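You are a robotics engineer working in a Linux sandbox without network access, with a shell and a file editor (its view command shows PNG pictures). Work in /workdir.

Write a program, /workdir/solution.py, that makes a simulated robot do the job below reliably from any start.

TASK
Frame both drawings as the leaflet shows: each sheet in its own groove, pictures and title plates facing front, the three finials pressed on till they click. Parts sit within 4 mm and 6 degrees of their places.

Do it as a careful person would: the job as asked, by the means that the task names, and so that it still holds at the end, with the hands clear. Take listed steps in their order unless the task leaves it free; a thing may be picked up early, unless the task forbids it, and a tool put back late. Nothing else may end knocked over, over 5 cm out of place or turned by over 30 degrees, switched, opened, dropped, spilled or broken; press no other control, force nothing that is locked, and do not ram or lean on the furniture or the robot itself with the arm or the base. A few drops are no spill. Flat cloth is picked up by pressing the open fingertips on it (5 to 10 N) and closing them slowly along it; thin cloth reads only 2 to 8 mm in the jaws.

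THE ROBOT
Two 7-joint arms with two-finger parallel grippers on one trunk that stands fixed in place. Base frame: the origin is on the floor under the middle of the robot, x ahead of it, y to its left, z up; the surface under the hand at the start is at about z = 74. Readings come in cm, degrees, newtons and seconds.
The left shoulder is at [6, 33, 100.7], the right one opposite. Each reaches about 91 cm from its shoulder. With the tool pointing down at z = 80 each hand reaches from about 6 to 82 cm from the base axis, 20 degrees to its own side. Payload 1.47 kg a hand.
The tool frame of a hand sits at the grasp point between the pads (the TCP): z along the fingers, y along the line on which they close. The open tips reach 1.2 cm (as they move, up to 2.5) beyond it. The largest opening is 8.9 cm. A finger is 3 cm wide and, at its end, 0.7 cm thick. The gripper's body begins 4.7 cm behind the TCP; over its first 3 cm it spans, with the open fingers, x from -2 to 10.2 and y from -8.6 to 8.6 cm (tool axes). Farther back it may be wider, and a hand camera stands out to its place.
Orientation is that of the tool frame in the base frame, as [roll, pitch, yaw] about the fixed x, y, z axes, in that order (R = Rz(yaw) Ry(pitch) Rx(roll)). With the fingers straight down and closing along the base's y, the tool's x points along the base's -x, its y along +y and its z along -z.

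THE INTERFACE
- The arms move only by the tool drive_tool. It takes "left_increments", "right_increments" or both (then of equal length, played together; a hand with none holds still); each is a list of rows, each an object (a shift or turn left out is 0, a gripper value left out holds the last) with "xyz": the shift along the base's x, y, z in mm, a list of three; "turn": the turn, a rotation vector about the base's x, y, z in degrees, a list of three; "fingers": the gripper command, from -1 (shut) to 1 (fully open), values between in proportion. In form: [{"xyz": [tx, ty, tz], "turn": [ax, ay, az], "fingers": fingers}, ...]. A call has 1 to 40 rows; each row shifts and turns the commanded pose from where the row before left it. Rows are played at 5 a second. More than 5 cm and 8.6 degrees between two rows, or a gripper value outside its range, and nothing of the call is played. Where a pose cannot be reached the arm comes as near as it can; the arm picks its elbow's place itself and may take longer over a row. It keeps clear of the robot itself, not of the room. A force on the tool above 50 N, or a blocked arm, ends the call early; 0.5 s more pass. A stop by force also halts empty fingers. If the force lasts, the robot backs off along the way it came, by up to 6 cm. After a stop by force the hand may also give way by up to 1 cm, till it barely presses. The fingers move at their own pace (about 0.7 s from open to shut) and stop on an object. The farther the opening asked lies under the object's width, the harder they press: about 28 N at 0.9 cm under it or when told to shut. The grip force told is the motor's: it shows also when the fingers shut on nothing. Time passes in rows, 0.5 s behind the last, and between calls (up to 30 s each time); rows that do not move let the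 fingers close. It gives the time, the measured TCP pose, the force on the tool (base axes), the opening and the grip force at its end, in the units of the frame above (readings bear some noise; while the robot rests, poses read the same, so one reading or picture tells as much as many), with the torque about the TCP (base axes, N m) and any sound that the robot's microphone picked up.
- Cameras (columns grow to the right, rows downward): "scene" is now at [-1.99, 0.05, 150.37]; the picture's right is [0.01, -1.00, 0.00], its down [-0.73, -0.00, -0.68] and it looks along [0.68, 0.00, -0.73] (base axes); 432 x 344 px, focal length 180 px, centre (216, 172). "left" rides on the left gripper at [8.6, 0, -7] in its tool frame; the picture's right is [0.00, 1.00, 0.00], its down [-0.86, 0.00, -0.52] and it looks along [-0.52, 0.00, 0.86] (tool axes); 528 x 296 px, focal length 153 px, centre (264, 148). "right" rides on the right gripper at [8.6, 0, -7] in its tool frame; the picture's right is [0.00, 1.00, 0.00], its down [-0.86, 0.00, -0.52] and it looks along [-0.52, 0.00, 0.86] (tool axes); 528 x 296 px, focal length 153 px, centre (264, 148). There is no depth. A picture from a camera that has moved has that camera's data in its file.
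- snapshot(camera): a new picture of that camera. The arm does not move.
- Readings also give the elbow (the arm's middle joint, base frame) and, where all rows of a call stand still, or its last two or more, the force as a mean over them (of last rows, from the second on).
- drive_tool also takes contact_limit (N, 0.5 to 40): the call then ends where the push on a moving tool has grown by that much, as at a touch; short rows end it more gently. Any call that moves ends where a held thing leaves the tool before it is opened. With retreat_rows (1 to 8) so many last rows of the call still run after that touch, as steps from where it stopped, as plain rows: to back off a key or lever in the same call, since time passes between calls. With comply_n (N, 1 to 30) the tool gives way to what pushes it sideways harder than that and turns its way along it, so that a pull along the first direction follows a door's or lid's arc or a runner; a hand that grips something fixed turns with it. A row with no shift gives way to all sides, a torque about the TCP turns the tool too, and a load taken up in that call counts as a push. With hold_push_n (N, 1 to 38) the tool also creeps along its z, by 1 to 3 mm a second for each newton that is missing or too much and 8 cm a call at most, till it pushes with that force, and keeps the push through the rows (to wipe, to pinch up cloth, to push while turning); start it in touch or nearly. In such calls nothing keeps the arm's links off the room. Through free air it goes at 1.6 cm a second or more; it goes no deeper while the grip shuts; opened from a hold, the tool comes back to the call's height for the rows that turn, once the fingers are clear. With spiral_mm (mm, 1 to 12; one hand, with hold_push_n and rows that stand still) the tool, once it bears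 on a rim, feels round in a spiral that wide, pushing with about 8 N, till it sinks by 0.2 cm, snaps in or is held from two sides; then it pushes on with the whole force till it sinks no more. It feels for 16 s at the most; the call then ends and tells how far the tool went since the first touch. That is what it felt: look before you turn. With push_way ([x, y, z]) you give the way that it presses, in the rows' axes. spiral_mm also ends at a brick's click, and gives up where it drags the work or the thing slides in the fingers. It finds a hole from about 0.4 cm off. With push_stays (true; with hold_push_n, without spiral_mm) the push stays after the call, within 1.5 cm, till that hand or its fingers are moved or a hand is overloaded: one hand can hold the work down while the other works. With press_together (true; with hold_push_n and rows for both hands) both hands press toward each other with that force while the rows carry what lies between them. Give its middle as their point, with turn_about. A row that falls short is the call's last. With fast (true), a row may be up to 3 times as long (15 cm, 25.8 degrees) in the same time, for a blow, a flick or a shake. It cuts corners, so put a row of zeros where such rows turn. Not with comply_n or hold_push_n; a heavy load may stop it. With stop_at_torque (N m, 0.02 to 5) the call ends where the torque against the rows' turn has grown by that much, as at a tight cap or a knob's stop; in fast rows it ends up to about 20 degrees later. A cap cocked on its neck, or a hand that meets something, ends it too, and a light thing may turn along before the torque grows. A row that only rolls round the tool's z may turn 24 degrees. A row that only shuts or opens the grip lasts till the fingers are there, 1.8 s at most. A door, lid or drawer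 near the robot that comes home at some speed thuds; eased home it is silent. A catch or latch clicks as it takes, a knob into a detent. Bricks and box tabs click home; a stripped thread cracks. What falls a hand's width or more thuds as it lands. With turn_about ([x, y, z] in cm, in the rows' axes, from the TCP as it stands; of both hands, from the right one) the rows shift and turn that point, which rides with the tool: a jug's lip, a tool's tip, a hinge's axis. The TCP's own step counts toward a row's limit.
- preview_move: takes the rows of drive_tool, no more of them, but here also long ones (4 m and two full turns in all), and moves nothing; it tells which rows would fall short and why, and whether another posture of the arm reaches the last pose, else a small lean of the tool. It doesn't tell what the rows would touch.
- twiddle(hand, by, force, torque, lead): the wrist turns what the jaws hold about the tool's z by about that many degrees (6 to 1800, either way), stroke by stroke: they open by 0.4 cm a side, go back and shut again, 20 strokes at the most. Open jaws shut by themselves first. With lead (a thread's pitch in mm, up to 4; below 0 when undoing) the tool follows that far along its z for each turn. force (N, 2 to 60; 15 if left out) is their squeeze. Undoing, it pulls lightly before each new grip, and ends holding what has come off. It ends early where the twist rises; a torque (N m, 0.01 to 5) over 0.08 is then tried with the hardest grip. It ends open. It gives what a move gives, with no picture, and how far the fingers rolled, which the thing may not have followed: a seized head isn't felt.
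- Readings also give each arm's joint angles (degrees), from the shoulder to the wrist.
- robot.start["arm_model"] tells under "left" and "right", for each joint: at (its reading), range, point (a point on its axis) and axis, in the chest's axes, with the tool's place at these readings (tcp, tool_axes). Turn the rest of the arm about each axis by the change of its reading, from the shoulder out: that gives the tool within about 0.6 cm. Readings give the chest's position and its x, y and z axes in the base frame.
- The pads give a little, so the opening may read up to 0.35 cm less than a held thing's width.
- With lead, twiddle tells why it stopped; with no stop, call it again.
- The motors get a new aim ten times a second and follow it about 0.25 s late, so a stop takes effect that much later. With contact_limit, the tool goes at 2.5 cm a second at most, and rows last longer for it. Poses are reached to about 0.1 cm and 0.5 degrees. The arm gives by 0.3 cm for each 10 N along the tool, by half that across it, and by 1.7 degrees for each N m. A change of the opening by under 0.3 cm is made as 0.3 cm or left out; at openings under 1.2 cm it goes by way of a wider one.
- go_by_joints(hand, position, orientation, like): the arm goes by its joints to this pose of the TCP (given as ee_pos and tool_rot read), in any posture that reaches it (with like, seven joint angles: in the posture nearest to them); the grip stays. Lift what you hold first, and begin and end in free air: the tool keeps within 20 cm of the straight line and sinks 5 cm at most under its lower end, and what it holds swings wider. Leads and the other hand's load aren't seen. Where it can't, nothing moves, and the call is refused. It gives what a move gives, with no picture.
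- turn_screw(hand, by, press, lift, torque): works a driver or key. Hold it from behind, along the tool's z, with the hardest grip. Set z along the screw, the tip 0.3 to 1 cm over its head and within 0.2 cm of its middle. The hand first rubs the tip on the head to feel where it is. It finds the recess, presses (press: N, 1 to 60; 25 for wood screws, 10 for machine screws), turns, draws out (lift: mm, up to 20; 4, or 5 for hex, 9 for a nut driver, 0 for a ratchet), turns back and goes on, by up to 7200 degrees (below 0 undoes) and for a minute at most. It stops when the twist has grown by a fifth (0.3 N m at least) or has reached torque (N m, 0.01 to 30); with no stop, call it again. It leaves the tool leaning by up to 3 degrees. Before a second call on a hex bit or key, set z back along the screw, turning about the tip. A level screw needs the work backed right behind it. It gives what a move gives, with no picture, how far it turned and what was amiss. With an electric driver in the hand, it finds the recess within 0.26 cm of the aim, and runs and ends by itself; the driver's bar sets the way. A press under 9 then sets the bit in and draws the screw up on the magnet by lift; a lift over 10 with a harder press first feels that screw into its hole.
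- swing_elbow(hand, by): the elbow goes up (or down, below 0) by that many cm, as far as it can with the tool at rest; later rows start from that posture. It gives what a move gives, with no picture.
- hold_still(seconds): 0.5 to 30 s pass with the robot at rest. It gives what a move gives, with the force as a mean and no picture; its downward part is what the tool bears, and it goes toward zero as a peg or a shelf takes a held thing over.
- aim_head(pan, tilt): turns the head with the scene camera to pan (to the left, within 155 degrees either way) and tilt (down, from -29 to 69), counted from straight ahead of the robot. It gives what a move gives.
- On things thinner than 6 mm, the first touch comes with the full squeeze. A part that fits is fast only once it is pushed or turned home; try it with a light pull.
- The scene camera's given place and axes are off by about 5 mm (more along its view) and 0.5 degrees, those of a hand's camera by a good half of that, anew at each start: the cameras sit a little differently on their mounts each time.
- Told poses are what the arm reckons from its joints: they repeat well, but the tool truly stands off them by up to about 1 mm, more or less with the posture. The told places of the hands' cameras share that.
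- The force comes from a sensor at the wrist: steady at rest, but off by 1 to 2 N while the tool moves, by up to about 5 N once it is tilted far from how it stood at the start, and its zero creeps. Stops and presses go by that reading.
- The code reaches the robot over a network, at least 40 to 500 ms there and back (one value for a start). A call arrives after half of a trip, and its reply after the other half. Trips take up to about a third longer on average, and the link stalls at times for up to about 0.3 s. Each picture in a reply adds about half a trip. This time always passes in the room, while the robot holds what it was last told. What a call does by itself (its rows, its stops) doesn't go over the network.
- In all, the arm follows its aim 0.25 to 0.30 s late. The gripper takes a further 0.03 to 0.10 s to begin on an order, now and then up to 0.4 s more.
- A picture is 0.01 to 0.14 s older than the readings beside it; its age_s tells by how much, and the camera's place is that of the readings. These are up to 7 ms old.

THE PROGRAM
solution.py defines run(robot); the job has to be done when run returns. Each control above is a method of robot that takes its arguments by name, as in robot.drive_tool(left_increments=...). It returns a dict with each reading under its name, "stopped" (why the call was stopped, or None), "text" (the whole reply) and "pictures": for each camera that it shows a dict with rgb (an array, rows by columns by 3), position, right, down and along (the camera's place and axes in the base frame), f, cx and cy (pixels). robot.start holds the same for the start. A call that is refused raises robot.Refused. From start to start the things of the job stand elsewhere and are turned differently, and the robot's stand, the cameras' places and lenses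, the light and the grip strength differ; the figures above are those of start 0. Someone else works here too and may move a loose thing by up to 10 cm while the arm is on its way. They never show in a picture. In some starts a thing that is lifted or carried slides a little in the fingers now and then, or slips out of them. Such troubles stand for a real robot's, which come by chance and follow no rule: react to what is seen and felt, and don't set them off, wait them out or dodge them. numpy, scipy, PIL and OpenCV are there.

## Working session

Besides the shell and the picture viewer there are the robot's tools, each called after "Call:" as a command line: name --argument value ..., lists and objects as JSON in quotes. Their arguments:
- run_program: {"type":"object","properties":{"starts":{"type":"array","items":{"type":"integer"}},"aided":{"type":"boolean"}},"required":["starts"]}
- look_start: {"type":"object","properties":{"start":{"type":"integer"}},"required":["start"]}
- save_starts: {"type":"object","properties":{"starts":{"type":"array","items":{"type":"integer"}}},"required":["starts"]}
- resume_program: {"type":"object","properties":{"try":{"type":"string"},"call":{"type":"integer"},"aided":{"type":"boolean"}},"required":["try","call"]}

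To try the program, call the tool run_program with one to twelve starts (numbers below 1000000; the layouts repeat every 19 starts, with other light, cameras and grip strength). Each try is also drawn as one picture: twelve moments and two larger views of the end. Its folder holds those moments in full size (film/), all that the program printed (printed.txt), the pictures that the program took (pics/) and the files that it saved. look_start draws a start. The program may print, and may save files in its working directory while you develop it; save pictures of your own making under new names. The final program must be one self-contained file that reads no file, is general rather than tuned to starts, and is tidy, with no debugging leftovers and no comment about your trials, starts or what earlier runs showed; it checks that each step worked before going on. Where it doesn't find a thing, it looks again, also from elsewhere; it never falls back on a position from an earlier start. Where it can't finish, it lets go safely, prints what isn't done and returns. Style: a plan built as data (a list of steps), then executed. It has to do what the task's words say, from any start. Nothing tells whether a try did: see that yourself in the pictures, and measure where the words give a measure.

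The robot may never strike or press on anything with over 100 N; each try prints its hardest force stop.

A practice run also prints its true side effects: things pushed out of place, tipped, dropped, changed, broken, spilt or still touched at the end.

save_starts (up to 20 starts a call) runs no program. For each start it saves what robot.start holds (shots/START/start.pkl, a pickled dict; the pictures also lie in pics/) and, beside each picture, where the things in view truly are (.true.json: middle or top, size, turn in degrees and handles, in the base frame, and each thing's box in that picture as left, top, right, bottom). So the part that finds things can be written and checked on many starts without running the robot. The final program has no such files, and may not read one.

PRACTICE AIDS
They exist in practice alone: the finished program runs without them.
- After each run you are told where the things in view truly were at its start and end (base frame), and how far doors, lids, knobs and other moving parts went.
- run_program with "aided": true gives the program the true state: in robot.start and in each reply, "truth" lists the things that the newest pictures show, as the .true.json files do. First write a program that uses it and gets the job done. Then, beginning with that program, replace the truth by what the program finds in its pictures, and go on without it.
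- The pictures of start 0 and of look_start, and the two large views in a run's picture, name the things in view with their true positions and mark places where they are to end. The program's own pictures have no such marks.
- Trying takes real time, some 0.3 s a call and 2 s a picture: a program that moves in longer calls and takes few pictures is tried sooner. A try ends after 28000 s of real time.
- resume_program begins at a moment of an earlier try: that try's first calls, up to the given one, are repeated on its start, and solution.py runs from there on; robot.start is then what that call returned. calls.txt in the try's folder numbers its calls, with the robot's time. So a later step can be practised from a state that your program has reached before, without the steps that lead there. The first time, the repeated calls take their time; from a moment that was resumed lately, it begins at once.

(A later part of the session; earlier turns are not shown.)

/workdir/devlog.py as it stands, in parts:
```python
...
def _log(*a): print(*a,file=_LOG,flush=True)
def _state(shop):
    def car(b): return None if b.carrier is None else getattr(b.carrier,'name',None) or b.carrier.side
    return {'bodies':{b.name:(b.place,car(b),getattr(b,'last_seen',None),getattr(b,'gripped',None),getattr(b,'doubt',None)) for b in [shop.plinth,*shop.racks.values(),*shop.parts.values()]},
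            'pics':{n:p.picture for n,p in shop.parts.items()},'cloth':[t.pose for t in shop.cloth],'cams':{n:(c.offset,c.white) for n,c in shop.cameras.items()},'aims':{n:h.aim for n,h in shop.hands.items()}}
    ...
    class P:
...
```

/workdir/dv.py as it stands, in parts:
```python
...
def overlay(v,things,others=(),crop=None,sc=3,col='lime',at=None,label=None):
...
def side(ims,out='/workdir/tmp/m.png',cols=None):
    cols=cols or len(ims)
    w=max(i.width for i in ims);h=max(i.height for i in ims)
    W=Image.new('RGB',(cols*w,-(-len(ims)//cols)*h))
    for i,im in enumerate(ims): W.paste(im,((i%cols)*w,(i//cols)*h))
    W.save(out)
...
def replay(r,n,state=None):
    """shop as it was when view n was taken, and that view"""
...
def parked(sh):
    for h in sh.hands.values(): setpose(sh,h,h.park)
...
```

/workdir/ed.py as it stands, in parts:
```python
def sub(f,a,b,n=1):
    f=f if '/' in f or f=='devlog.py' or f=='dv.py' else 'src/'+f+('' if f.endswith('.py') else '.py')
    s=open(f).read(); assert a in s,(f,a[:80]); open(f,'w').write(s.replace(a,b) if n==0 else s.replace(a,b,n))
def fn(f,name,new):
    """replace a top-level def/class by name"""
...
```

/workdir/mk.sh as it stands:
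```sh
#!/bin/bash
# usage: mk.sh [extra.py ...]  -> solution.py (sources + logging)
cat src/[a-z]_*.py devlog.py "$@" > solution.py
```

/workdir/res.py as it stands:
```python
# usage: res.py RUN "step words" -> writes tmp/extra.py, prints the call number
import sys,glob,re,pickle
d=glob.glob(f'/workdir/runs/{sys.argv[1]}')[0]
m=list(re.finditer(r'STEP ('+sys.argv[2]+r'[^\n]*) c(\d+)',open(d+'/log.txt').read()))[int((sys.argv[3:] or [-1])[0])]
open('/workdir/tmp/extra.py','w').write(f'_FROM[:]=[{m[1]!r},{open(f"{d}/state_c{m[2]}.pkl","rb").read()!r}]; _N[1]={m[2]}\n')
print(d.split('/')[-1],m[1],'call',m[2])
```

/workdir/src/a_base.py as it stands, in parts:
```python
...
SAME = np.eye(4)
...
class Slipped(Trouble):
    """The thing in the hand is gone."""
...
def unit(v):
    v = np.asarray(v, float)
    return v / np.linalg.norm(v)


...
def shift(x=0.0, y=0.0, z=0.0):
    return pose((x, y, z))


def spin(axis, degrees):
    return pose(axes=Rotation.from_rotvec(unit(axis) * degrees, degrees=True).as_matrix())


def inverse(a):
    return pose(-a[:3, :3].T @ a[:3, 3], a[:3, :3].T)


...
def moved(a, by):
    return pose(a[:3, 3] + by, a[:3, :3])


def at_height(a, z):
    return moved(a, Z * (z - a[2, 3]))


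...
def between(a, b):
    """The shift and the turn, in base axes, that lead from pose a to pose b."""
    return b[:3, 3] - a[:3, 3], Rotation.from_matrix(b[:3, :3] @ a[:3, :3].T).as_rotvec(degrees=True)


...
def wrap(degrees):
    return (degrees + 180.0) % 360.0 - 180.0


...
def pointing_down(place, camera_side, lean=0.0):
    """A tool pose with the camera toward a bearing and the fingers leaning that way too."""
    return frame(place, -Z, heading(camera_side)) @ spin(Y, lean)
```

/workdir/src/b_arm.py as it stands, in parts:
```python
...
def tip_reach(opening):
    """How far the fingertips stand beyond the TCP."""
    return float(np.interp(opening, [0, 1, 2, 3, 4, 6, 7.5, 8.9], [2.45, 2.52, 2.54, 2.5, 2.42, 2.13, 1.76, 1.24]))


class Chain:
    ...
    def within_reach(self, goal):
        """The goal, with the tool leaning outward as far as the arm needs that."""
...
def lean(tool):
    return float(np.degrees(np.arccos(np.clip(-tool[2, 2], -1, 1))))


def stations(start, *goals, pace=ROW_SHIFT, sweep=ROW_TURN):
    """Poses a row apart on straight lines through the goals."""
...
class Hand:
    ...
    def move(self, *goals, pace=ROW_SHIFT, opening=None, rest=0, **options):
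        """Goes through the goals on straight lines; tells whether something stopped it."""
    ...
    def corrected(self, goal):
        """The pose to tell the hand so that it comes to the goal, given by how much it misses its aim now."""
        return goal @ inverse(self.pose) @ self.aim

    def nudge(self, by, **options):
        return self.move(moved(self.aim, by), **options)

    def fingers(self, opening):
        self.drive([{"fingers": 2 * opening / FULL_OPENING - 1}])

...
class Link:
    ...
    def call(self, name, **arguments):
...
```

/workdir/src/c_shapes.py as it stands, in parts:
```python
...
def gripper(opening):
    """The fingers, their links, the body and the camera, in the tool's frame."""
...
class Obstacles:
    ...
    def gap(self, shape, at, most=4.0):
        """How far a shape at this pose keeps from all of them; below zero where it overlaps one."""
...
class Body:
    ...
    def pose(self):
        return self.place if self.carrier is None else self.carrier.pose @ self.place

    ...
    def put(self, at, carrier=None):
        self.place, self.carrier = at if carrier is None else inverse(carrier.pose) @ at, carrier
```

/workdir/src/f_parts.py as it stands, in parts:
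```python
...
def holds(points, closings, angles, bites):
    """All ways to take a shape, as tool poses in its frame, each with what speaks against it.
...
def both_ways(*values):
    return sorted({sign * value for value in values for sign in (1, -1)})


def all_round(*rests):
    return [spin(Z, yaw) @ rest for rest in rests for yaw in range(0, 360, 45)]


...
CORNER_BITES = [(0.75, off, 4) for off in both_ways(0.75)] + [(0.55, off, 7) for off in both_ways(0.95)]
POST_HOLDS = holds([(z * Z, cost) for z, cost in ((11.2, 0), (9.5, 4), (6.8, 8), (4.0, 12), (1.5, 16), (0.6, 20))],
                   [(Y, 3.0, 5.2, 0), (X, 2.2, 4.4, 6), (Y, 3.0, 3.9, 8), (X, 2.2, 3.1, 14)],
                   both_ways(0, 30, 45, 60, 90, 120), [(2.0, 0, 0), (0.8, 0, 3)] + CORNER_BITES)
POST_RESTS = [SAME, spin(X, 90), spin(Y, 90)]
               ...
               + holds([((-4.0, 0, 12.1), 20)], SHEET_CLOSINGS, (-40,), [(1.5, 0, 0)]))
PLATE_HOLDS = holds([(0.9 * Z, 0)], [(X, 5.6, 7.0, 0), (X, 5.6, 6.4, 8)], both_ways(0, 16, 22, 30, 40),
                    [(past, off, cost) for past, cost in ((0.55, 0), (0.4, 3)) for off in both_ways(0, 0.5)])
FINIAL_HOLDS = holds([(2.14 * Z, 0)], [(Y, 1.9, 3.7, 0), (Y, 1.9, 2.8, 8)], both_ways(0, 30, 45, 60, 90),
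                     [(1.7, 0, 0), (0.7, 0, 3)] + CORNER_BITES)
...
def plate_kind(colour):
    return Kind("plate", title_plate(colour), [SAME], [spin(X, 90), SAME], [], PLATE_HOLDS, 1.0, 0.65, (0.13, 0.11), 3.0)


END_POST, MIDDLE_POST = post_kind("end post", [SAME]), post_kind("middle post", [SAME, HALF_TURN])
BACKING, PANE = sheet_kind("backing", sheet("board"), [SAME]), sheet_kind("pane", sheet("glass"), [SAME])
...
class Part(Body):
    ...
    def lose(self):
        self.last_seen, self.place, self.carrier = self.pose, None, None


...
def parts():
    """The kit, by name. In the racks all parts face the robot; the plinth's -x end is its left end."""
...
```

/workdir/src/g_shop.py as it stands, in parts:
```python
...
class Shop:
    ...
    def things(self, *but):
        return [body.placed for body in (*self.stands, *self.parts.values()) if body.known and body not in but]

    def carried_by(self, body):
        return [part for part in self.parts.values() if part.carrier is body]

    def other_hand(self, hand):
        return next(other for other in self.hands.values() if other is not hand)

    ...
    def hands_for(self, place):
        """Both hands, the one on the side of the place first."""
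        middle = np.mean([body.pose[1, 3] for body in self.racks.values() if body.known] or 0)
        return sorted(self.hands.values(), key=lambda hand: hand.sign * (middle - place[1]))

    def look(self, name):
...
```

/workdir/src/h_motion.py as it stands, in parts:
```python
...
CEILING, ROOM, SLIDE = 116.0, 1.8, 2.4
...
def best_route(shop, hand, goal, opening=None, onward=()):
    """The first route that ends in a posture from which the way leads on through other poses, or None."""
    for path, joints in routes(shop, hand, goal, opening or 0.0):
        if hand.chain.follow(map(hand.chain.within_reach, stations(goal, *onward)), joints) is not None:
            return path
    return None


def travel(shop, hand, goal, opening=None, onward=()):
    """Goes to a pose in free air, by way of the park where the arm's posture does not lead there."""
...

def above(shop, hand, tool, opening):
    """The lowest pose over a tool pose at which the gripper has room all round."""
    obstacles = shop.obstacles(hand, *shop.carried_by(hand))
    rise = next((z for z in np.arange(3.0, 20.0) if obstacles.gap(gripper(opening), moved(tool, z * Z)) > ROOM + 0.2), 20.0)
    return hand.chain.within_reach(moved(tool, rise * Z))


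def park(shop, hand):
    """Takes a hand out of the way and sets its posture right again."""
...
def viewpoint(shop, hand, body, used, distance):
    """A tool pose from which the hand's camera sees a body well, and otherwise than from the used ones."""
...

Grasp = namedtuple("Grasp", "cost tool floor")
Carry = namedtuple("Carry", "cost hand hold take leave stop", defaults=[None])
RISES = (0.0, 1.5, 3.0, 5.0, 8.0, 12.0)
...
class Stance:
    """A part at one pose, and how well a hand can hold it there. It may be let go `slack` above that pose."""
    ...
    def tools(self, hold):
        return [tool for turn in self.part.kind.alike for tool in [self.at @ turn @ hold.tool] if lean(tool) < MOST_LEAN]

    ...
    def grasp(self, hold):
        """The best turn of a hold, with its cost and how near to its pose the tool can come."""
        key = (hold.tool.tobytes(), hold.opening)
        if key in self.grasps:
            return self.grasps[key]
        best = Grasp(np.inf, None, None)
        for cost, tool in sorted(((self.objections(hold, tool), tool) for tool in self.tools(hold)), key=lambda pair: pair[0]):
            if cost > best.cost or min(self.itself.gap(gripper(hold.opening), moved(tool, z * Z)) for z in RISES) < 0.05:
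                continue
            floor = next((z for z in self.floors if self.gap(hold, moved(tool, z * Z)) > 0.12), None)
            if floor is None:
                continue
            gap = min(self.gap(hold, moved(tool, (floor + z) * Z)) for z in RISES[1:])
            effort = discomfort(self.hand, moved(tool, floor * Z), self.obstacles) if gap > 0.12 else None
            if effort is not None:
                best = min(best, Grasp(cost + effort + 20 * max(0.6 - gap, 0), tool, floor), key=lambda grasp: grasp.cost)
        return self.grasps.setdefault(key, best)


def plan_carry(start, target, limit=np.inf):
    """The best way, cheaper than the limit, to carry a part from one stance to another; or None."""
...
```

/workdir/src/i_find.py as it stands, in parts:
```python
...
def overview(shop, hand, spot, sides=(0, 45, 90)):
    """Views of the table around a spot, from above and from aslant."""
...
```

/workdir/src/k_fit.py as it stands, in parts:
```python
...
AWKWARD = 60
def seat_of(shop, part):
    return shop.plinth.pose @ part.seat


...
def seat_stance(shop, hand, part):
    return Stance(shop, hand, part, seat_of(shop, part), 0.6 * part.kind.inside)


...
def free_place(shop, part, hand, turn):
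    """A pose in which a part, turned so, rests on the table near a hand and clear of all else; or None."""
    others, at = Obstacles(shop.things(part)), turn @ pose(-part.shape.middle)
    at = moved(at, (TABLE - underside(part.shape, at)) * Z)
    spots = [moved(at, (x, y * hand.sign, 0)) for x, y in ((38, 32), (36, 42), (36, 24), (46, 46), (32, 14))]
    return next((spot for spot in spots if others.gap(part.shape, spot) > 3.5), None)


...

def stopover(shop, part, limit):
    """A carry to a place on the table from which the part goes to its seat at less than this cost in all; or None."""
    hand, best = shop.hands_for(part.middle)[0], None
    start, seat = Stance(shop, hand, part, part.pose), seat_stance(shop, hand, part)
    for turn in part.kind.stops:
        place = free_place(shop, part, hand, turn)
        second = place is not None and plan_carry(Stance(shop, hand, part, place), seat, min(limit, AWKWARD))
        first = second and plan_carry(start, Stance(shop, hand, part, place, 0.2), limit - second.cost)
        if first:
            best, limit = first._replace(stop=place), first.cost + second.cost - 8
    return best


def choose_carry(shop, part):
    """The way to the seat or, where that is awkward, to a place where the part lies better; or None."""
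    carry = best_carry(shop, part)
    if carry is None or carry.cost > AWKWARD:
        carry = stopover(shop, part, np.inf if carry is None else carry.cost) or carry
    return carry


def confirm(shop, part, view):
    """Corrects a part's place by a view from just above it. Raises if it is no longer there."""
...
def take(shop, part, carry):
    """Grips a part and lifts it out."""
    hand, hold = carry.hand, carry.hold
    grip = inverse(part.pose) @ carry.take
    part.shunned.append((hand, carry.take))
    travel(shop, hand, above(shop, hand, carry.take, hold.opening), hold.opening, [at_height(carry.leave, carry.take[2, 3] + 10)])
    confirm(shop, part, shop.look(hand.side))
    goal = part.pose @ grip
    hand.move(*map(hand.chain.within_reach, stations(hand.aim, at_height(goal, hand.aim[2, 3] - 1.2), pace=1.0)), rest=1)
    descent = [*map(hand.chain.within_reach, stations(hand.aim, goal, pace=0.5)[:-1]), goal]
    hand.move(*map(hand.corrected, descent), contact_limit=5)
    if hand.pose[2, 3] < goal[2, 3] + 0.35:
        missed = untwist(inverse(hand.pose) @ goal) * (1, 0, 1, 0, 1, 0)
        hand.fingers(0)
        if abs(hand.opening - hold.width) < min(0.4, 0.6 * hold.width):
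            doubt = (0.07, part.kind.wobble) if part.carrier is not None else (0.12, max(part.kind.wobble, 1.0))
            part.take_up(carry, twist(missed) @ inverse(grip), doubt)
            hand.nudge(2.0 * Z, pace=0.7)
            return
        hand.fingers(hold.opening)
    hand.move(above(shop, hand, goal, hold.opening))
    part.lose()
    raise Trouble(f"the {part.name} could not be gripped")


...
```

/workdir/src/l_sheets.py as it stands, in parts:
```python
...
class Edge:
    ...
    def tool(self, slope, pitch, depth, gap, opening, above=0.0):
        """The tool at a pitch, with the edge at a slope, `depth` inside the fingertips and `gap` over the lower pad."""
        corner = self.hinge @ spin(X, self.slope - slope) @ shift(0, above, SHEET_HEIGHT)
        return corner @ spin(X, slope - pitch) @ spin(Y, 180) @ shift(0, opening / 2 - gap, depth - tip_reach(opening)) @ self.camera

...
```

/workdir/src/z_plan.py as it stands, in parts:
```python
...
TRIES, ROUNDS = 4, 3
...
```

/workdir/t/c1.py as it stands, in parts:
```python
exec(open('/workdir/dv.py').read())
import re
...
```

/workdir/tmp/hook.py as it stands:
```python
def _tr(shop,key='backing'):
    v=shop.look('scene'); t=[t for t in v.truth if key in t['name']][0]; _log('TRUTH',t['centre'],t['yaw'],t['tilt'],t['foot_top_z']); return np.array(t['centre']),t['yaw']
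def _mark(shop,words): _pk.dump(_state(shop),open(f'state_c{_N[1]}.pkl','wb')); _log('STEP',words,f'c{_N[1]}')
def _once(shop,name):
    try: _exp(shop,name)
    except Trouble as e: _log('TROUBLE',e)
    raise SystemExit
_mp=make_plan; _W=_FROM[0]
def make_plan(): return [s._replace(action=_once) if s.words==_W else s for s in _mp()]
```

View /workdir/tmp/m.png

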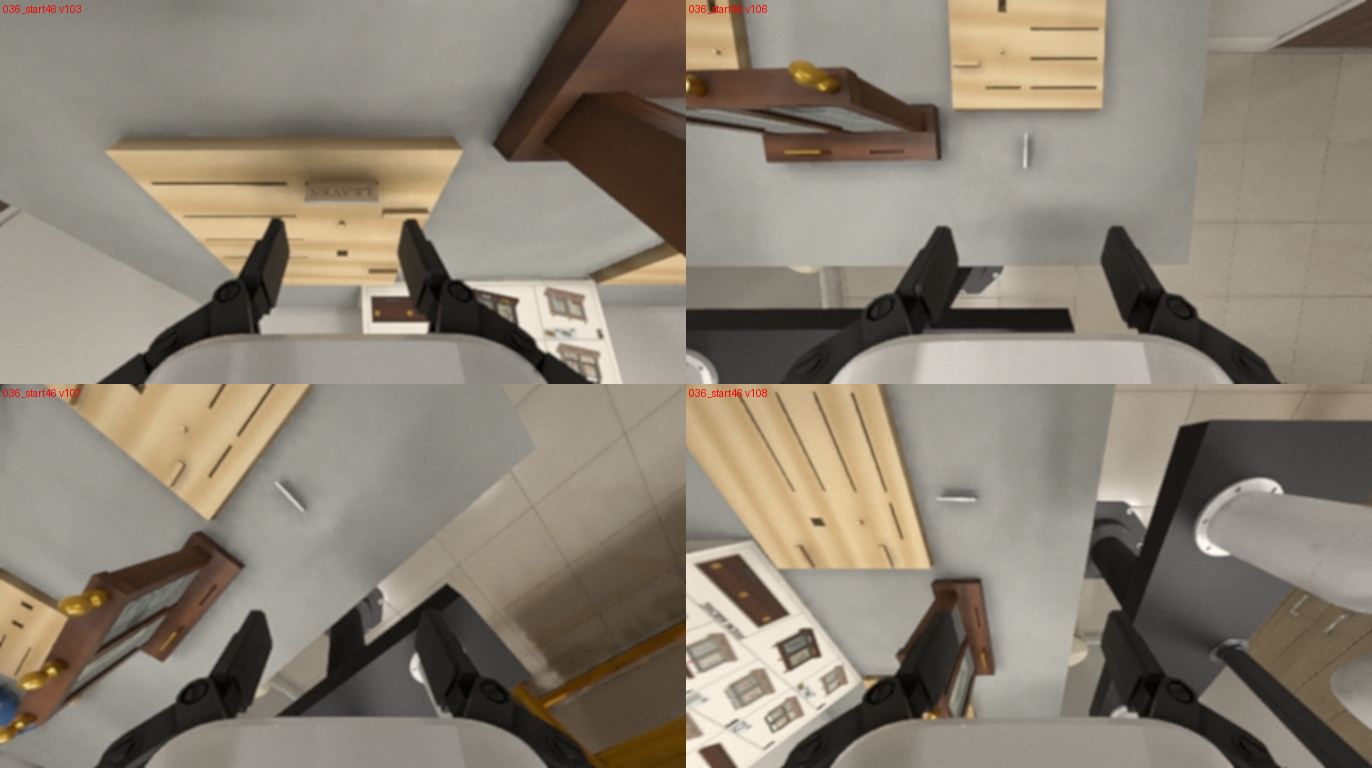

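```bash
cd /workdir && cat > t/c2.py <<'E'
exec(open('/workdir/dv.py').read())
sh,v=replay('036_start45',35,state=103); parked(sh); p=sh.parts['middle post']
print(p.pose, p.middle)
side([overlay(replay('036_start45',n)[1],[p.placed,sh.plinth.placed],sh.things(p,sh.plinth),sc=1.3) for n in (34,35)])
for h in sh.hands.values():
    st=Stance(sh,h,p,p.pose); t=time.time()
    ok=[(hold,st.grasp(hold)) for hold in POST_HOLDS if st.grasp(hold).cost<np.inf]
    print(h.side,len(POST_HOLDS),len(ok),time.time()-t)
    for hold,g in ok[:8]: print(hold.cost,hold.width,hold.opening,g.cost,lean(g.tool),hold.tool[:3,3],hold.tool[:3,2])
    gaps=sorted(((st.gap(hold,tool),hold.width,hold.opening,lean(tool),hold.tool[2,3]) for hold in POST_HOLDS for tool in st.tools(hold)),reverse=True)
    print(np.array(gaps[:6]))
E
./py t/c2.py
```

```text
[[ 0.29  0.76 -0.58 62.49]
 [-0.37 -0.47 -0.8   2.68]
 [-0.88  0.45  0.15 75.62]
 [ 0.    0.    0.    1.  ]] [58.35 -2.99 76.68]
left 3168 0 1.411200761795044
[[ 0.41  3.    3.9  32.98  4.15]
 [ 0.41  3.    3.9  32.98  4.15]
 [ 0.41  3.    3.9  32.98  4.15]
 [ 0.41  3.    3.9  32.98  4.15]
 [ 0.31  3.    3.9  46.39  3.85]
 [ 0.31  3.    3.9  46.39  3.85]]
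right 3168 0 1.3647630214691162
[[ 0.41  3.    3.9  32.98  4.15]
 [ 0.41  3.    3.9  32.98  4.15]
 [ 0.41  3.    3.9  32.98  4.15]
 [ 0.41  3.    3.9  32.98  4.15]
 [ 0.31  3.    3.9  46.39  3.85]
 [ 0.31  3.    3.9  46.39  3.85]]
```

View /workdir/tmp/m.png

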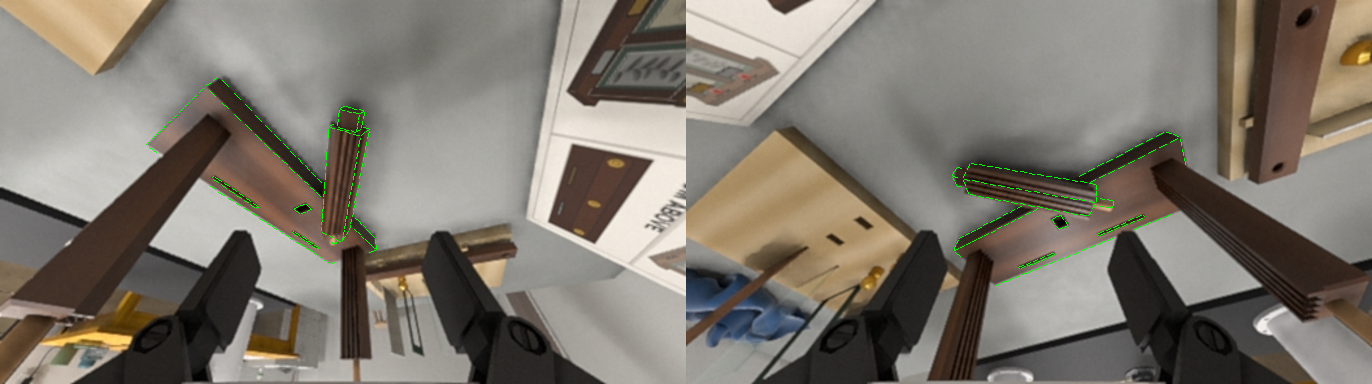

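```bash
cd /workdir && cp -r src old/src_036 && cat ed.py && ./py - <<'E'
from ed import *
sub('h_motion','''def above(shop, hand, tool, opening):
    """The lowest pose over a tool pose at which the gripper has room all round."""
    obstacles = shop.obstacles(hand, *shop.carried_by(hand))
    rise = next((z for z in np.arange(3.0, 20.0) if obstacles.gap(gripper(opening), moved(tool, z * Z)) > ROOM + 0.2), 20.0)
    return hand.chain.within_reach(moved(tool, rise * Z))
''','''def way_out(tool):
    """The steepest direction in the plane of the pads."""
    return unit(Z - tool[2, 1] * tool[:3, 1])


def above(shop, hand, tool, opening, way=Z):
    """The lowest pose over a tool pose at which the gripper has room all round."""
    obstacles = shop.obstacles(hand, *shop.carried_by(hand))
    rise = next((z for z in np.arange(3.0, 20.0) if obstacles.gap(gripper(opening), moved(tool, z * way)) > ROOM + 0.2), 20.0)
    return hand.chain.within_reach(moved(tool, rise * way))
''')
sub('h_motion','''            if cost > best.cost or min(self.itself.gap(gripper(hold.opening), moved(tool, z * Z)) for z in RISES) < 0.05:
                continue
            floor = next((z for z in self.floors if self.gap(hold, moved(tool, z * Z)) > 0.12), None)
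            if floor is None:
                continue
            gap = min(self.gap(hold, moved(tool, (floor + z) * Z)) for z in RISES[1:])
''','''            floor = next((z for z in self.floors if self.gap(hold, moved(tool, z * Z)) > 0.12), None) if cost < best.cost else None
            if floor is None:
                continue
            gap = min(self.gap(hold, moved(tool, floor * Z + z * way)) for z in RISES[1:] for way in (Z, way_out(tool)))
''')
sub('k_fit','''    grip = inverse(part.pose) @ carry.take
    part.shunned.append((hand, carry.take))
    travel(shop, hand, above(shop, hand, carry.take, hold.opening), hold.opening, [at_height(carry.leave, carry.take[2, 3] + 10)])
    confirm(shop, part, shop.look(hand.side))
    goal = part.pose @ grip
    hand.move(*map(hand.chain.within_reach, stations(hand.aim, at_height(goal, hand.aim[2, 3] - 1.2), pace=1.0)), rest=1)
    descent = [*map(hand.chain.within_reach, stations(hand.aim, goal, pace=0.5)[:-1]), goal]
    hand.move(*map(hand.corrected, descent), contact_limit=5)
    if hand.pose[2, 3] < goal[2, 3] + 0.35:
''','''    grip, way = inverse(part.pose) @ carry.take, way_out(carry.take)
    part.shunned.append((hand, carry.take))
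    travel(shop, hand, above(shop, hand, carry.take, hold.opening, way), hold.opening, [at_height(carry.leave, carry.take[2, 3] + 10)])
    confirm(shop, part, shop.look(hand.side))
    goal = part.pose @ grip
    hover = moved(goal, (between(goal, hand.aim)[0] @ way - 1.2) * way)
    hand.move(*map(hand.chain.within_reach, stations(hand.aim, hover, pace=1.0)), rest=1)
    descent = [*map(hand.chain.within_reach, stations(hand.aim, goal, pace=0.5)[:-1]), goal]
    hand.move(*map(hand.corrected, descent), contact_limit=5)
    if hand.pose[2, 3] < goal[2, 3] + 0.35:
        if part.shape.flat and abs(part.pose[2, 1]) > 0.95:
            hand.nudge(-0.8 * Z, pace=0.12, contact_limit=1.5)
            hand.move(hand.aim @ shift(z=tip_reach(hold.opening) - tip_reach(hold.width)))
''')
sub('k_fit','''    hand.move(above(shop, hand, goal, hold.opening))
    part.lose()''','''    hand.move(above(shop, hand, goal, hold.opening, way))
    part.lose()''')
sub('f_parts','''PLATE_HOLDS = holds([(0.9 * Z, 0)], [(X, 5.6, 7.0, 0), (X, 5.6, 6.4, 8)], both_ways(0, 16, 22, 30, 40),
                    [(past, off, cost) for past, cost in ((0.55, 0), (0.4, 3)) for off in both_ways(0, 0.5)])
''','''PLATE_ENDS = [(X, 5.6, 7.0, 0), (X, 5.6, 6.4, 8)]
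PLATE_HOLDS = (holds([(0.9 * Z, 0)], PLATE_ENDS, both_ways(0, 16, 22, 30, 40),
                     [(past, off, cost) for past, cost in ((0.55, 0), (0.4, 3)) for off in both_ways(0, 0.5)])
               + holds([(1.3 * Z, 20)], PLATE_ENDS, both_ways(30, 38, 45, 55), [(0, off, 0) for off in both_ways(1.5)])
               + holds([(0.4 * Z, 10)], PLATE_ENDS, both_ways(60, 90, 120, 135, 150), [(0, off, 0) for off in both_ways(0, 1.2, 1.5)]))
''')
sub('f_parts','''[SAME], [spin(X, 90), SAME], [], PLATE_HOLDS''','''[SAME], [spin(X, 90), SAME], all_round(spin(X, -90), SAME), PLATE_HOLDS''')
E
./py t/c2.py 2>&1 | head -24; grep -n "def sub" -A8 ed.py | head -3
```

```text
def sub(f,a,b,n=1):
    f=f if '/' in f or f=='devlog.py' or f=='dv.py' else 'src/'+f+('' if f.endswith('.py') else '.py')
    s=open(f).read(); assert a in s,(f,a[:80]); open(f,'w').write(s.replace(a,b) if n==0 else s.replace(a,b,n))
def fn(f,name,new):
    """replace a top-level def/class by name"""
    import re
    f=f if f.startswith('src/') else 'src/'+f+('' if f.endswith('.py') else '.py'); s=open(f).read()
    m=re.search(r'^(def|class) '+name+r'\b.*?(?=^\S|\Z)',s,re.S|re.M); assert m,(f,name)
    end=m.end()
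    if s[end:end+1]==')': raise Exception('odd')
    open(f,'w').write((s[:m.start()]+(new.strip('\n')+'\n\n\n' if new else '')+s[end:]).rstrip('\n')+'\n')
[[ 0.29  0.76 -0.58 62.49]
 [-0.37 -0.47 -0.8   2.68]
 [-0.88  0.45  0.15 75.62]
 [ 0.    0.    0.    1.  ]] [58.35 -2.99 76.68]
left 3168 8 1.0242342948913574
24 3.0 3.9 21.461345723763493 32.976937417919046 [-1.89  0.    4.23] [ 0.87  0.   -0.5 ]
24 3.0 3.9 18.788309850823833 32.976937417919046 [-1.89  0.    4.23] [ 0.87  0.   -0.5 ]
24 3.0 3.9 21.461345723763365 32.976937417919046 [1.89 0.   4.23] [-0.87  0.   -0.5 ]
24 3.0 3.9 18.788309850823662 32.976937417919046 [1.89 0.   4.23] [-0.87  0.   -0.5 ]
27 3.0 3.9 23.82497219125942 32.976937417919046 [-2.16  0.    4.15] [ 0.87  0.   -0.5 ]
27 3.0 3.9 21.12749246375084 32.976937417919046 [-2.16  0.    4.15] [ 0.87  0.   -0.5 ]
27 3.0 3.9 23.824972191259413 32.976937417919046 [2.16 0.   4.15] [-0.87  0.   -0.5 ]
27 3.0 3.9 21.12749246375091 32.976937417919046 [2.16 0.   4.15] [-0.87  0.   -0.5 ]
[[ 0.41  3.    3.9  32.98  4.15]
 [ 0.41  3.    3.9  32.98  4.15]
 [ 0.41  3.    3.9  32.98  4.15]
 [ 0.41  3.    3.9  32.98  4.15]
 [ 0.31  3.    3.9  46.39  3.85]
 [ 0.31  3.    3.9  46.39  3.85]]
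right 3168 8 0.8623361587524414
24 3.0 3.9 24.42488027050963 32.976937417919046 [-1.89  0.    4.23] [ 0.87  0.   -0.5 ]
24 3.0 3.9 22.157777639785234 32.976937417919046 [-1.89  0.    4.23] [ 0.87  0.   -0.5 ]
24 3.0 3.9 24.424880270509426 32.976937417919046 [1.89 0.   4.23] [-0.87  0.   -0.5 ]
24 3.0 3.9 22.157777639785053 32.976937417919046 [1.89 0.   4.23] [-0.87  0.   -0.5 ]
1:def sub(f,a,b,n=1):
2-    f=f if '/' in f or f=='devlog.py' or f=='dv.py' else 'src/'+f+('' if f.endswith('.py') else '.py')
3-    s=open(f).read(); assert a in s,(f,a[:80]); open(f,'w').write(s.replace(a,b) if n==0 else s.replace(a,b,n))
```

```bash
cd /workdir && ./py - <<'E'
from ed import *
sub('h_motion','''            if floor is None:
                continue
            gap = min(self.gap(hold, moved(tool, floor * Z + z * way)) for z in RISES[1:] for way in (Z, way_out(tool)))
''','''            way = way_out(tool)
            if floor is None or min(self.itself.gap(gripper(hold.opening), moved(tool, z * way)) for z in RISES) < 0.05:
                continue
            gap = min(self.gap(hold, moved(tool, floor * Z + z * way)) for z in RISES[1:])
''')
sub('f_parts','[(2.0, 0, 0), (0.8, 0, 3)] + CORNER_BITES)','[(2.0, 0, 0), (0.8, 0, 3), (0.1, 0, 9)] + CORNER_BITES)')
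sub('k_fit','''            hand.nudge(2.0 * Z, pace=0.7)
            return
        hand.fingers(hold.opening)''','''            hand.nudge(2.0 * way, pace=0.7)
            return
        hand.fingers(hold.opening)''')
E
cat >> t/c2.py <<'E'
t=time.time(); c=choose_carry(sh,p); print(c and (c.cost,c.hold.cost,c.stop is not None),time.time()-t)
E
./py t/c2.py 2>&1 | grep -v "^ \[\|^\[\[" | cut -c1-90| tail -21 | sed -n '1,4p;$p'
cat > tmp/stress.py <<'E'
# forced slips for practice: _WANT(name,rng) -> how many times to drop it
import random as _r
_DROPS={}
def _truth_of(shop,part):
    key={'drawing':'study'}.get(part.kind.name,part.kind.name.split()[-1]); c=[t for t in (_T[0] or []) if key in t['name']]
    return [(t['centre'],t['yaw'],t['tilt']) for t in c]
_deliver=deliver
def deliver(shop,hand,part):
    n=_DROPS.get(part.name,0); r=_r.Random(f"{part.name}{n}{_SALT}{shop.link.robot.start['left_ee_pos']}{shop.link.robot.start['pictures']['scene']['f'] if 'scene' in shop.link.robot.start.get('pictures',{}) else 0}")
    if part.carry.stop is not None or not _WANT(part.name,n,r):
        _DROPS[part.name]=n+(part.carry.stop is None)*99; return _deliver(shop,hand,part)
    _DROPS[part.name]=n+1
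    hover=moved(part.carry.leave,(part.kind.mouth+SLIDE+1.0)*Z); park(shop,shop.other_hand(hand))
    path=best_route(shop,hand,above(shop,hand,moved(hover,-3*Z),part.carry.hold.opening))
    if path is None: return _deliver(shop,hand,part)
    path=stations(hand.aim,*path)[:40]; k=r.randrange(1+len(path)//5,len(path)+1); P=[hand.aim]+path[:k+2]
    rows=[{"xyz":(10*w).tolist(),"turn":t.tolist()} for w,t in map(between,P,P[1:])][:40]; rows[k-1]['fingers']=min(1,2*(hand.opening+1.2)/8.9-1)
    shop.link.call('drive_tool',**{hand.side+'_increments':rows}); hand.aim=hand.pose
    try: hand.fingers(0)
    except Slipped: pass
    _log('RELEASED',part.name,k,len(path),hand.opening); _pk.dump(_state(shop),open(f'state_c{_N[1]}.pkl','wb'))
    raise Slipped('forced')
_locate=locate
def locate(shop,part):
    if not part.known or part.carrier is None: _pk.dump(_state(shop),open(f'state_c{_N[1]}.pkl','wb')); _log('STEP fit the '+part.name,f'c{_N[1]}')
    _locate(shop,part)
_SALT=0
E
cat > tmp/x2.py <<'E'
_WANT=lambda name,n,r: n<1
ROUNDS=1; TRIES=2
_mp=make_plan
def make_plan(): return [s._replace(stage=s.words) for s in _mp()]
_SKIP=True
E
python3 res.py 036_start40 "fit the left title plate"; ./mk.sh tmp/extra.py tmp/stress.py tmp/x2.py
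```

```text
left 3696 8 1.1495723724365234
24 3.0 3.9 21.461345723763493 32.976937417919046 [-1.89  0.    4.23] [ 0.87  0.   -0.5 ]
24 3.0 3.9 18.788309850823833 32.976937417919046 [-1.89  0.    4.23] [ 0.87  0.   -0.5 ]
24 3.0 3.9 21.461345723763365 32.976937417919046 [1.89 0.   4.23] [-0.87  0.   -0.5 ]
None 88.24198651313782
036_start40 fit the left title plate call 381
```

```bash
cd /workdir && ./py - <<'E'
from ed import *
fn('k_fit','stopover','''
def stopover(shop, part, limit):
    """A carry to a place on the table from which the part goes to its seat at less than this cost in all; or None.
    As a last resort it only brings the part into the open."""
    for hand in shop.hands_for(part.middle):
        start, seat, best = Stance(shop, hand, part, part.pose), seat_stance(shop, hand, part), None
        for turn in part.kind.stops + [pose(axes=part.pose[:3, :3])]:
            place = free_place(shop, part, hand, turn)
            first = place is not None and plan_carry(start, Stance(shop, hand, part, place, 1.2), limit)
            if first:
                second = plan_carry(Stance(shop, hand, part, place), seat, min(limit - first.cost, AWKWARD))
                cost = first.cost + (second.cost if second else 2 * AWKWARD)
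                if cost < limit:
                    best, limit = first._replace(stop=place), cost - 8
        if best is not None:
            return best
    return None
''')
sub('h_motion','''                best = min(best, Grasp(cost + effort + 20 * max(0.6 - gap, 0), tool, floor), key=lambda grasp: grasp.cost)''',
'''                cost += effort + 20 * max(0.6 - gap, 0) + 15 * floor / (self.floors[-1] + 0.5)
                best = min(best, Grasp(cost, tool), key=lambda grasp: grasp.cost)''')
sub('h_motion','Grasp(np.inf, None, None)','Grasp(np.inf, None)')
sub('h_motion','"cost tool floor"','"cost tool"')
sub('h_motion','with its cost and how near to its pose the tool can come."""','with its cost."""')
E
grep -n "\.floor\b" src/*.py; ./py t/c2.py 2>&1 | tail -1; ./mk.sh tmp/extra.py tmp/stress.py tmp/x2.py
```

```text
(np.float64(55.11907478994876), 24, True) 42.13868737220764
```

Call:
resume_program --try "036_start40" --call 381 --aided true

```text
start 40: the program ran to its end; ended at 858 s after 74 calls; force stops 0; side effects: none; picture: runs/037_start40/film.png
truly, at the start (base frame, cm): frame plinth middle [57.7, -1.2, 75.2], turned -174.0 degrees; end post middle [64.0, 29.0, 82.9], turned -90.0 degrees; middle post middle [64.0, 23.2, 82.9], turned -90.0 degrees; end post middle [64.0, -23.0, 82.9], turned 90.0 degrees; glazing pane middle [60.5, 39.0, 81.1], turned -90.0 degrees; window mount middle [55.8, 39.0, 81.2], turned -90.0 degrees; pot study middle [51.5, 39.0, 81.1], turned -90.0 degrees; backing board middle [65.0, 39.0, 81.1], turned -90.0 degrees; gold title plate middle [51.5, 29.0, 76.4], turned -90.0 degrees; glazing pane middle [60.5, -33.0, 81.1], turned -90.0 degrees; window mount middle [55.8, -33.0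, 81.2], turned -90.0 degrees; leaf study middle [51.5, -33.0, 81.1], turned -90.0 degrees; backing board middle [65.0, -33.0, 81.1], turned -90.0 degrees; silver title plate middle [51.5, -23.0, 76.4], turned -90.0 degrees; top rail middle [62.0, -17.1, 77.2], turned 0.0 degrees; finial middle [57.0, 29.0, 77.3], turned -90.0 degrees
truly, at the end (base frame, cm): frame plinth middle [52.1, 3.2, 75.2], turned -93.0 degrees; end post middle [54.1, 15.2, 83.5], turned -93.0 degrees; middle post middle [53.4, 3.1, 83.5], turned -93.0 degrees; end post middle [52.8, -9.1, 83.5], turned 87.0 degrees; glazing pane middle [52.9, 9.2, 83.2], turned -93.0 degrees; window mount middle [53.5, 9.2, 83.2], turned -93.0 degrees; pot study middle [54.1, 9.1, 83.2], turned -93.0 degrees; gold title plate middle [49.2, 9.4, 76.8], turned -93.0 degrees; glazing pane middle [52.2, -2.9, 83.2], turned -93.0 degrees; window mount middle [52.8, -3.0, 83.2], turned -93.0 degrees; leaf study middle [53.4, -3.0, 83.2], turned -93.0 degrees; silver title plate middle [48.6, -3.2, 77.3], turned -93.0 degrees; top rail middle [53.5, 3.1, 90.6], turned -93.0 degrees; finial middle [53.4, 3.1, 92.7], turned -122.0 degrees
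fit the left title plate: forced
fit the right title plate: forced
The frame is built.
calls 455 views 23 cpu 60
```

```bash
cd /workdir && grep -v "find_stand\|view" runs/037_start40/log.txt | cut -c1-165 | head -120
```

```text
STEP fit the left title plate c381
 choose_carry right cost 35.9 hold 0 w 5.6 cam 180 lean 22 -> 177 22 False [7.3s]
   c382 t651.1 drive l n18 [34.04, 42.09, 110.04] F [-0.1, -0.5, 0.5] op 0.0  
   c383 t661.4 drive r n40 [51.22, 29.01, 82.5] F [1.1, 0.5, 0.0] op 6.99  
   c384 t663.2 drive r n1 [51.22, 29.01, 82.51] F [1.0, 0.6, 0.2] op 6.99  
 anchor left rack share 0.70 len 240 at [61.96 33.09 75.81] 0.5  [0.1s]
 presence left title plate 0.71 [0.0s]
   c386 t664.9 drive r n3 [51.22, 28.99, 81.32] F [1.7, 0.5, 0.0] op 6.99  
   c387 t666.8 drive r n6 [51.4, 29.0, 78.65] F [1.0, 0.4, 0.1] op 6.99  
   c388 t668.5 drive r n1 [51.4, 28.98, 78.61] F [1.0, 0.7, 0.3] op 5.59  
   c389 t669.8 drive r n3 [51.33, 29.0, 80.64] F [0.9, 0.5, 0.0] op 5.59  
   c390 t671.7 drive r n5 [51.39, 28.95, 98.69] F [1.6, 0.7, 0.5] op 6.81  
   c391 t673.5 drive r n1 [51.39, 28.96, 98.66] F [1.2, 0.7, 0.3] op 0.0  
RELEASED left title plate 3 11 0.0
 REGAIN
   c392 t681.9 drive r n38 [34.07, -42.0, 109.88] F [0.2, 0.4, 0.0] op 0.0  
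STEP fit the left title plate c393
   c395 t688.5 drive l n15 [44.73, 29.32, 99.97] F [-0.1, -0.9, 0.4] op 8.88  
   c397 t691.2 drive l n9 [41.78, 28.79, 100.04] F [-0.3, -0.6, 0.6] op 8.88  
   c399 t694.0 drive l n9 [42.19, 25.39, 99.96] F [-0.2, -0.2, 0.9] op 8.88  
 best_way_round left title plate 0.77 [51.6  29.02 77.2 ] up [-0.  0.  1.] [0.1s]
 hunt left title plate 0.77 [51.59 29.03 77.2 ] up [-0.  0.  1.] [5.0s]
   c401 t701.7 drive l n8 [51.6, 29.43, 85.19] F [-0.2, -0.3, 0.5] op 8.88  
   c403 t705.8 drive l n15 [54.17, 29.14, 84.82] F [-0.2, -0.1, 1.0] op 8.88  
 best_way_round left title plate 0.71 [51.78 29.06 76.36] up [-0.   -0.05  1.  ] [0.1s]
 best_way_round left title plate 0.77 [51.54 29.02 76.35] up [0.01 0.18 0.98] [0.0s]
 hunt left title plate 0.77 [51.53 29.02 76.38] up [-0.    0.2   0.98] [2.7s]
 inspect left title plate True err [-0.17  0.12 -0.02] yaw 0.4 tilt 10 [3.0s]
 choose_carry left cost 37.6 hold 0 w 5.6 cam -180 lean 10 -> 177 22 False [5.9s]
   c405 t722.0 drive l n31 [51.83, 29.12, 82.55] F [0.1, -0.4, 0.6] op 6.99  
   c407 t723.6 drive l n3 [51.86, 28.98, 81.38] F [-0.1, -0.4, 0.7] op 6.99  
   c408 t725.5 drive l n6 [52.0, 28.89, 78.64] F [-0.1, -0.4, 0.5] op 6.99  
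   c409 t727.2 drive l n1 [52.0, 28.88, 78.67] F [0.0, -0.4, 0.6] op 5.59  
   c410 t728.5 drive l n3 [51.96, 28.89, 80.66] F [0.1, -0.4, 0.1] op 5.59  
   c411 t731.7 drive l n12 [49.07, 9.66, 97.42] F [0.1, -0.7, 0.3] op 5.59  
 anchor plinth share 0.76 len 400 at [52.    3.09 76.39] -93.2 err [-0.1  -0.1  -0.01] yaw -0.2 tilt 0 [0.2s]
 measure left title plate moved in tool [-0.03 -0.01  0.08 -0.   -2.62  0.02] over seat [-0.29  0.04 18.3   2.48 -0.44] err [ 0.1  -0.08 -0.01] yaw 0.7 tilt 1 [0.3s]
   c413 t739.5 drive l n17 [49.14, 9.31, 81.15] F [-0.1, -0.6, 0.2] op 5.59  
   c414 t740.4 drive l n1 [49.11, 9.31, 81.14] F [0.0, -0.6, 0.2] op 5.59  
 anchor plinth share 0.69 len 292 at [52.04  3.05 76.39] -93.2 err [-0.06 -0.15 -0.01] yaw -0.2 tilt 0 [0.2s]
 measure left title plate moved in tool [ 0.04  0.    0.05  0.01 -0.71 -0.01] over seat [ 0.02 -0.03  1.96  0.59 -0.11] err [ 0.04 -0.11 -0.15] yaw 0.8 tilt 1 [0.3s]
   c416 t742.1 drive l n2 [49.23, 9.29, 80.46] F [-0.1, -0.7, 0.1] op 5.59  
   c417 t744.0 drive l n7 [49.24, 9.35, 79.84] F [0.9, -0.9, -0.3] op 5.59 stopped in row 6 (left hand): the force on th 
   c418 t745.0 drive l n1 [49.11, 9.34, 80.68] F [-0.1, -0.6, 0.0] op 5.59  
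   c419 t746.1 drive l n2 [49.3, 9.38, 80.58] F [-0.1, -0.7, 0.1] op 5.59  
   c420 t748.4 drive l n8 [49.21, 9.32, 79.09] F [1.0, -0.5, 2.0] op 5.59  
 insert left title plate height -0.09 [0.8s]
   c421 t749.5 drive l n1 [49.17, 9.35, 79.04] F [0.0, -0.7, 0.3] op 6.99  
   c422 t750.9 drive l n3 [49.15, 9.35, 80.5] F [0.0, -0.8, 0.1] op 6.99  
   c423 t752.8 drive l n6 [49.15, 9.31, 97.55] F [-0.2, -0.7, 0.2] op 6.99  
 anchor plinth share 0.75 len 405 at [51.97  3.09 76.37] -93.1 err [-0.13 -0.11 -0.03] yaw -0.1 tilt 0 [0.2s]
 presence left title plate 0.99 [0.0s]
DONE fit the left title plate
STEP fit the right title plate c424
 choose_carry left cost 26.7 hold 3 w 5.6 cam -180 lean 16 -> 177 16 False [5.4s]
   c425 t762.5 drive l n15 [50.38, -22.88, 82.45] F [0.0, -0.7, 0.2] op 6.99  
 anchor right rack share 0.80 len 213 at [ 61.92 -27.06  75.77] -0.1  [0.1s]
 presence right title plate 0.94 [0.0s]
   c427 t764.1 drive l n3 [50.42, -23.01, 81.25] F [0.1, -0.5, 0.3] op 6.99  
   c428 t766.0 drive l n6 [50.46, -23.08, 78.51] F [0.0, -0.5, 0.3] op 6.99  
   c429 t767.9 drive l n1 [50.45, -23.11, 78.55] F [0.1, -0.5, 0.4] op 5.59  
   c430 t769.2 drive l n3 [50.47, -23.05, 80.54] F [0.0, -0.6, 0.0] op 5.59  
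   c431 t772.6 drive l n13 [47.51, -2.78, 91.41] F [-0.1, -0.5, 0.5] op 6.81  thud
   c432 t773.9 drive l n1 [47.5, -2.79, 91.4] F [0.1, -0.5, 0.2] op 0.0  
RELEASED right title plate 11 15 0.0
 REGAIN
   c433 t782.4 drive l n38 [33.84, 41.86, 110.1] F [-0.1, -0.3, 0.6] op 0.0  
   c434 t783.8 go_by l n0 [33.96, 41.99, 110.02] F [-0.1, -0.4, 0.5] op 0.0  
STEP fit the right title plate c435
   c437 t790.1 drive r n15 [41.53, -2.79, 100.0] F [1.2, 0.5, 0.3] op 8.88  
   c439 t793.1 drive r n9 [38.52, -2.32, 100.05] F [0.4, 0.0, -0.6] op 8.88  
   c441 t795.9 drive r n9 [39.02, 1.06, 100.02] F [0.3, 0.4, -0.1] op 8.88  
 best_way_round right title plate 0.57 [ 52.04 -12.95  75.52] up [-0.11  0.97 -0.22] [0.1s]
 hunt right title plate 0.57 [ 52.04 -12.95  75.52] up [-0.11  0.97 -0.22] [4.9s]
   c443 t804.2 drive r n12 [54.73, -17.62, 85.9] F [0.2, 0.3, 0.2] op 8.88  
   c445 t810.6 drive r n26 [52.04, -15.58, 86.92] F [0.9, 0.4, 0.4] op 8.88  
 best_way_round right title plate 0.55 [ 51.83 -13.07  75.25] up [ 0.02 -0.94  0.34] [0.0s]
 best_way_round right title plate 0.50 [ 63.01 -15.5   89.15] up [ 0.58 -0.38  0.73] [0.1s]
 hunt right title plate 0.50 [ 63.01 -15.5   89.15] up [ 0.58 -0.38  0.73] [3.0s]
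   c447 t818.9 drive r n20 [46.51, -13.03, 85.59] F [0.9, 0.4, 0.1] op 8.88  
 best_way_round right title plate 0.52 [ 51.84 -13.09  75.25] up [ 0.01 -0.94  0.34] [0.1s]
 best_way_round right title plate 0.53 [ 51.1  -13.1   75.27] up [-0.03 -0.94 -0.33] [0.1s]
 hunt right title plate 0.53 [ 51.17 -13.09  75.27] up [-0.02 -0.95 -0.32] [3.9s]
   c449 t828.8 drive r n23 [48.47, -17.7, 85.62] F [1.3, 0.6, 0.2] op 8.88  
 best_way_round right title plate 0.54 [ 51.12 -13.11  75.24] up [ 0.02 -0.94  0.34] [0.1s]
 best_way_round right title plate 0.54 [ 51.48 -13.11  75.24] up [ 0.02  0.94 -0.34] [0.1s]
 hunt right title plate 0.54 [ 51.55 -13.1   75.23] up [ 0.02  0.94 -0.34] [5.0s]
   c451 t838.6 drive r n13 [39.77, -32.38, 105.89] F [0.8, 0.2, 0.5] op 8.88  
   c452 t844.3 go_by r n0 [33.99, -41.98, 110.01] F [0.2, 0.4, -0.1] op 8.88  
   c453 t848.0 drive r n15 [60.52, -13.07, 89.16] F [-0.2, 0.3, -0.2] op 8.88  
 best_way_round right title plate 0.53 [ 51.46 -13.11  75.23] up [ 0.02 -0.94  0.35] [0.1s]
 best_way_round right title plate 0.49 [ 53.6  -12.95  76.19] up [-0.02  0.96 -0.27] [0.2s]
 hunt right title plate 0.50 [ 53.58 -12.94  76.17] up [-0.02  0.97 -0.26] [6.3s]
 inspect right title plate False err [ 2.86 -9.91 -2.07] yaw -86.3 tilt 11 [21.3s]
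 presence right title plate 0.89 [0.0s]
DONE fit the right title plate
STEP take the hands clear c454
   c455 t858.3 drive r n14 [33.95, -42.0, 109.97] F [0.5, 0.6, -0.2] op 8.88  
DONE take the hands clear
```

```bash
cd /workdir && cat > tmp/x2.py <<'E'
import random as _r
def _true(shop,part,v):
    key='gold' if part.side=='left' else 'silver'; c=[t for t in v.truth if key in t['name']]
    return c[0] if c else None
def _exp(shop,name):
    r=_r.Random(_SEED)
    for name in ('right title plate','left title plate'):
        part=shop.parts[name]; hand=shop.hands[part.side]; home=part.middle; seat=seat_of(shop,part)[:3,3]
        take(shop,part,plan_carry(Stance(shop,hand,part,part.pose),Stance(shop,hand,part,part.pose)))
        for n in range(7 if part.side=='right' else 3):
            s=r.random(); spot=home*s+(seat-1.5*X)*(1-s)+np.array([r.uniform(-2,1),r.uniform(-2,2),0]); spot[2]=r.uniform(86,96)
            try: travel(shop,hand,above(shop,hand,pointing_down(spot-3*Z,180+r.uniform(-30,30)*0-hand.sign*r.uniform(0,60),r.uniform(-10,25)),7.0))
            except Trouble as e: _log('T',e)
            hand.fingers(7.5); part.lose(); spot=part.last_seen[:3,3]; park(shop,hand)
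            views=[shop.look('scene')]+overview(shop,hand,spot)
            t=next(filter(None,(_true(shop,part,v) for v in views)),None)
            if t is None: _log('NOTRUTH'); break
            part.put(pose(t['centre'])@spin(Z,t['yaw'])@spin(X,t['tilt'])@pose(-part.shape.middle)); used=[]
            for k in range(2):
                used.append(viewpoint(shop,hand,part,used,17.5))
                try: travel(shop,hand,used[-1],8.9); views.append(shop.look(hand.side))
                except Trouble: pass
            _log('DROP',name,'from',spot,'views',[v.n for v in views],[(t['centre'],t['yaw'],t['tilt'])],t.get('foot_top_z'))
            c=np.array(t['centre']); low=t['foot_top_z'][0]; ok=False
            for yaw in sorted((t['yaw']+90,t['yaw']-90),key=lambda a:abs(wrap(a-60*hand.sign))):
                tool=pointing_down(np.r_[c[:2],max(low+0.15,c[2]-0.2)+tip_reach(5.6)],yaw)
                if shop.obstacles(hand,part).gap(gripper(7.0),tool)<0.05: continue
                try: travel(shop,hand,above(shop,hand,tool,7.0),7.0)
                except Trouble: continue
                hand.move(hand.corrected(tool),pace=0.5,contact_limit=5)
                if 80<t['tilt']<100:
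                    hand.nudge(-0.8*Z,pace=0.12,contact_limit=1.5); hand.move(hand.aim@shift(z=tip_reach(7.0)-tip_reach(5.6)))
                hand.fingers(0); part.put(part.pose,hand); hand.nudge(3*Z,pace=0.7); ok=hand.opening>5; break
            _log('REGRIP',ok)
            if not ok: hand.fingers(8); part.put(part.pose); break
        else:
            travel(shop,hand,pointing_down((36,40*hand.sign,82),0)); hand.fingers(8); part.put(shift(36,40*hand.sign,75))
        park(shop,hand)
_SEED=1
E
python3 res.py 036_start40 "fit the left title plate"; ./mk.sh tmp/extra.py tmp/x2.py tmp/hook.py
```

```text
036_start40 fit the left title plate call 381
```

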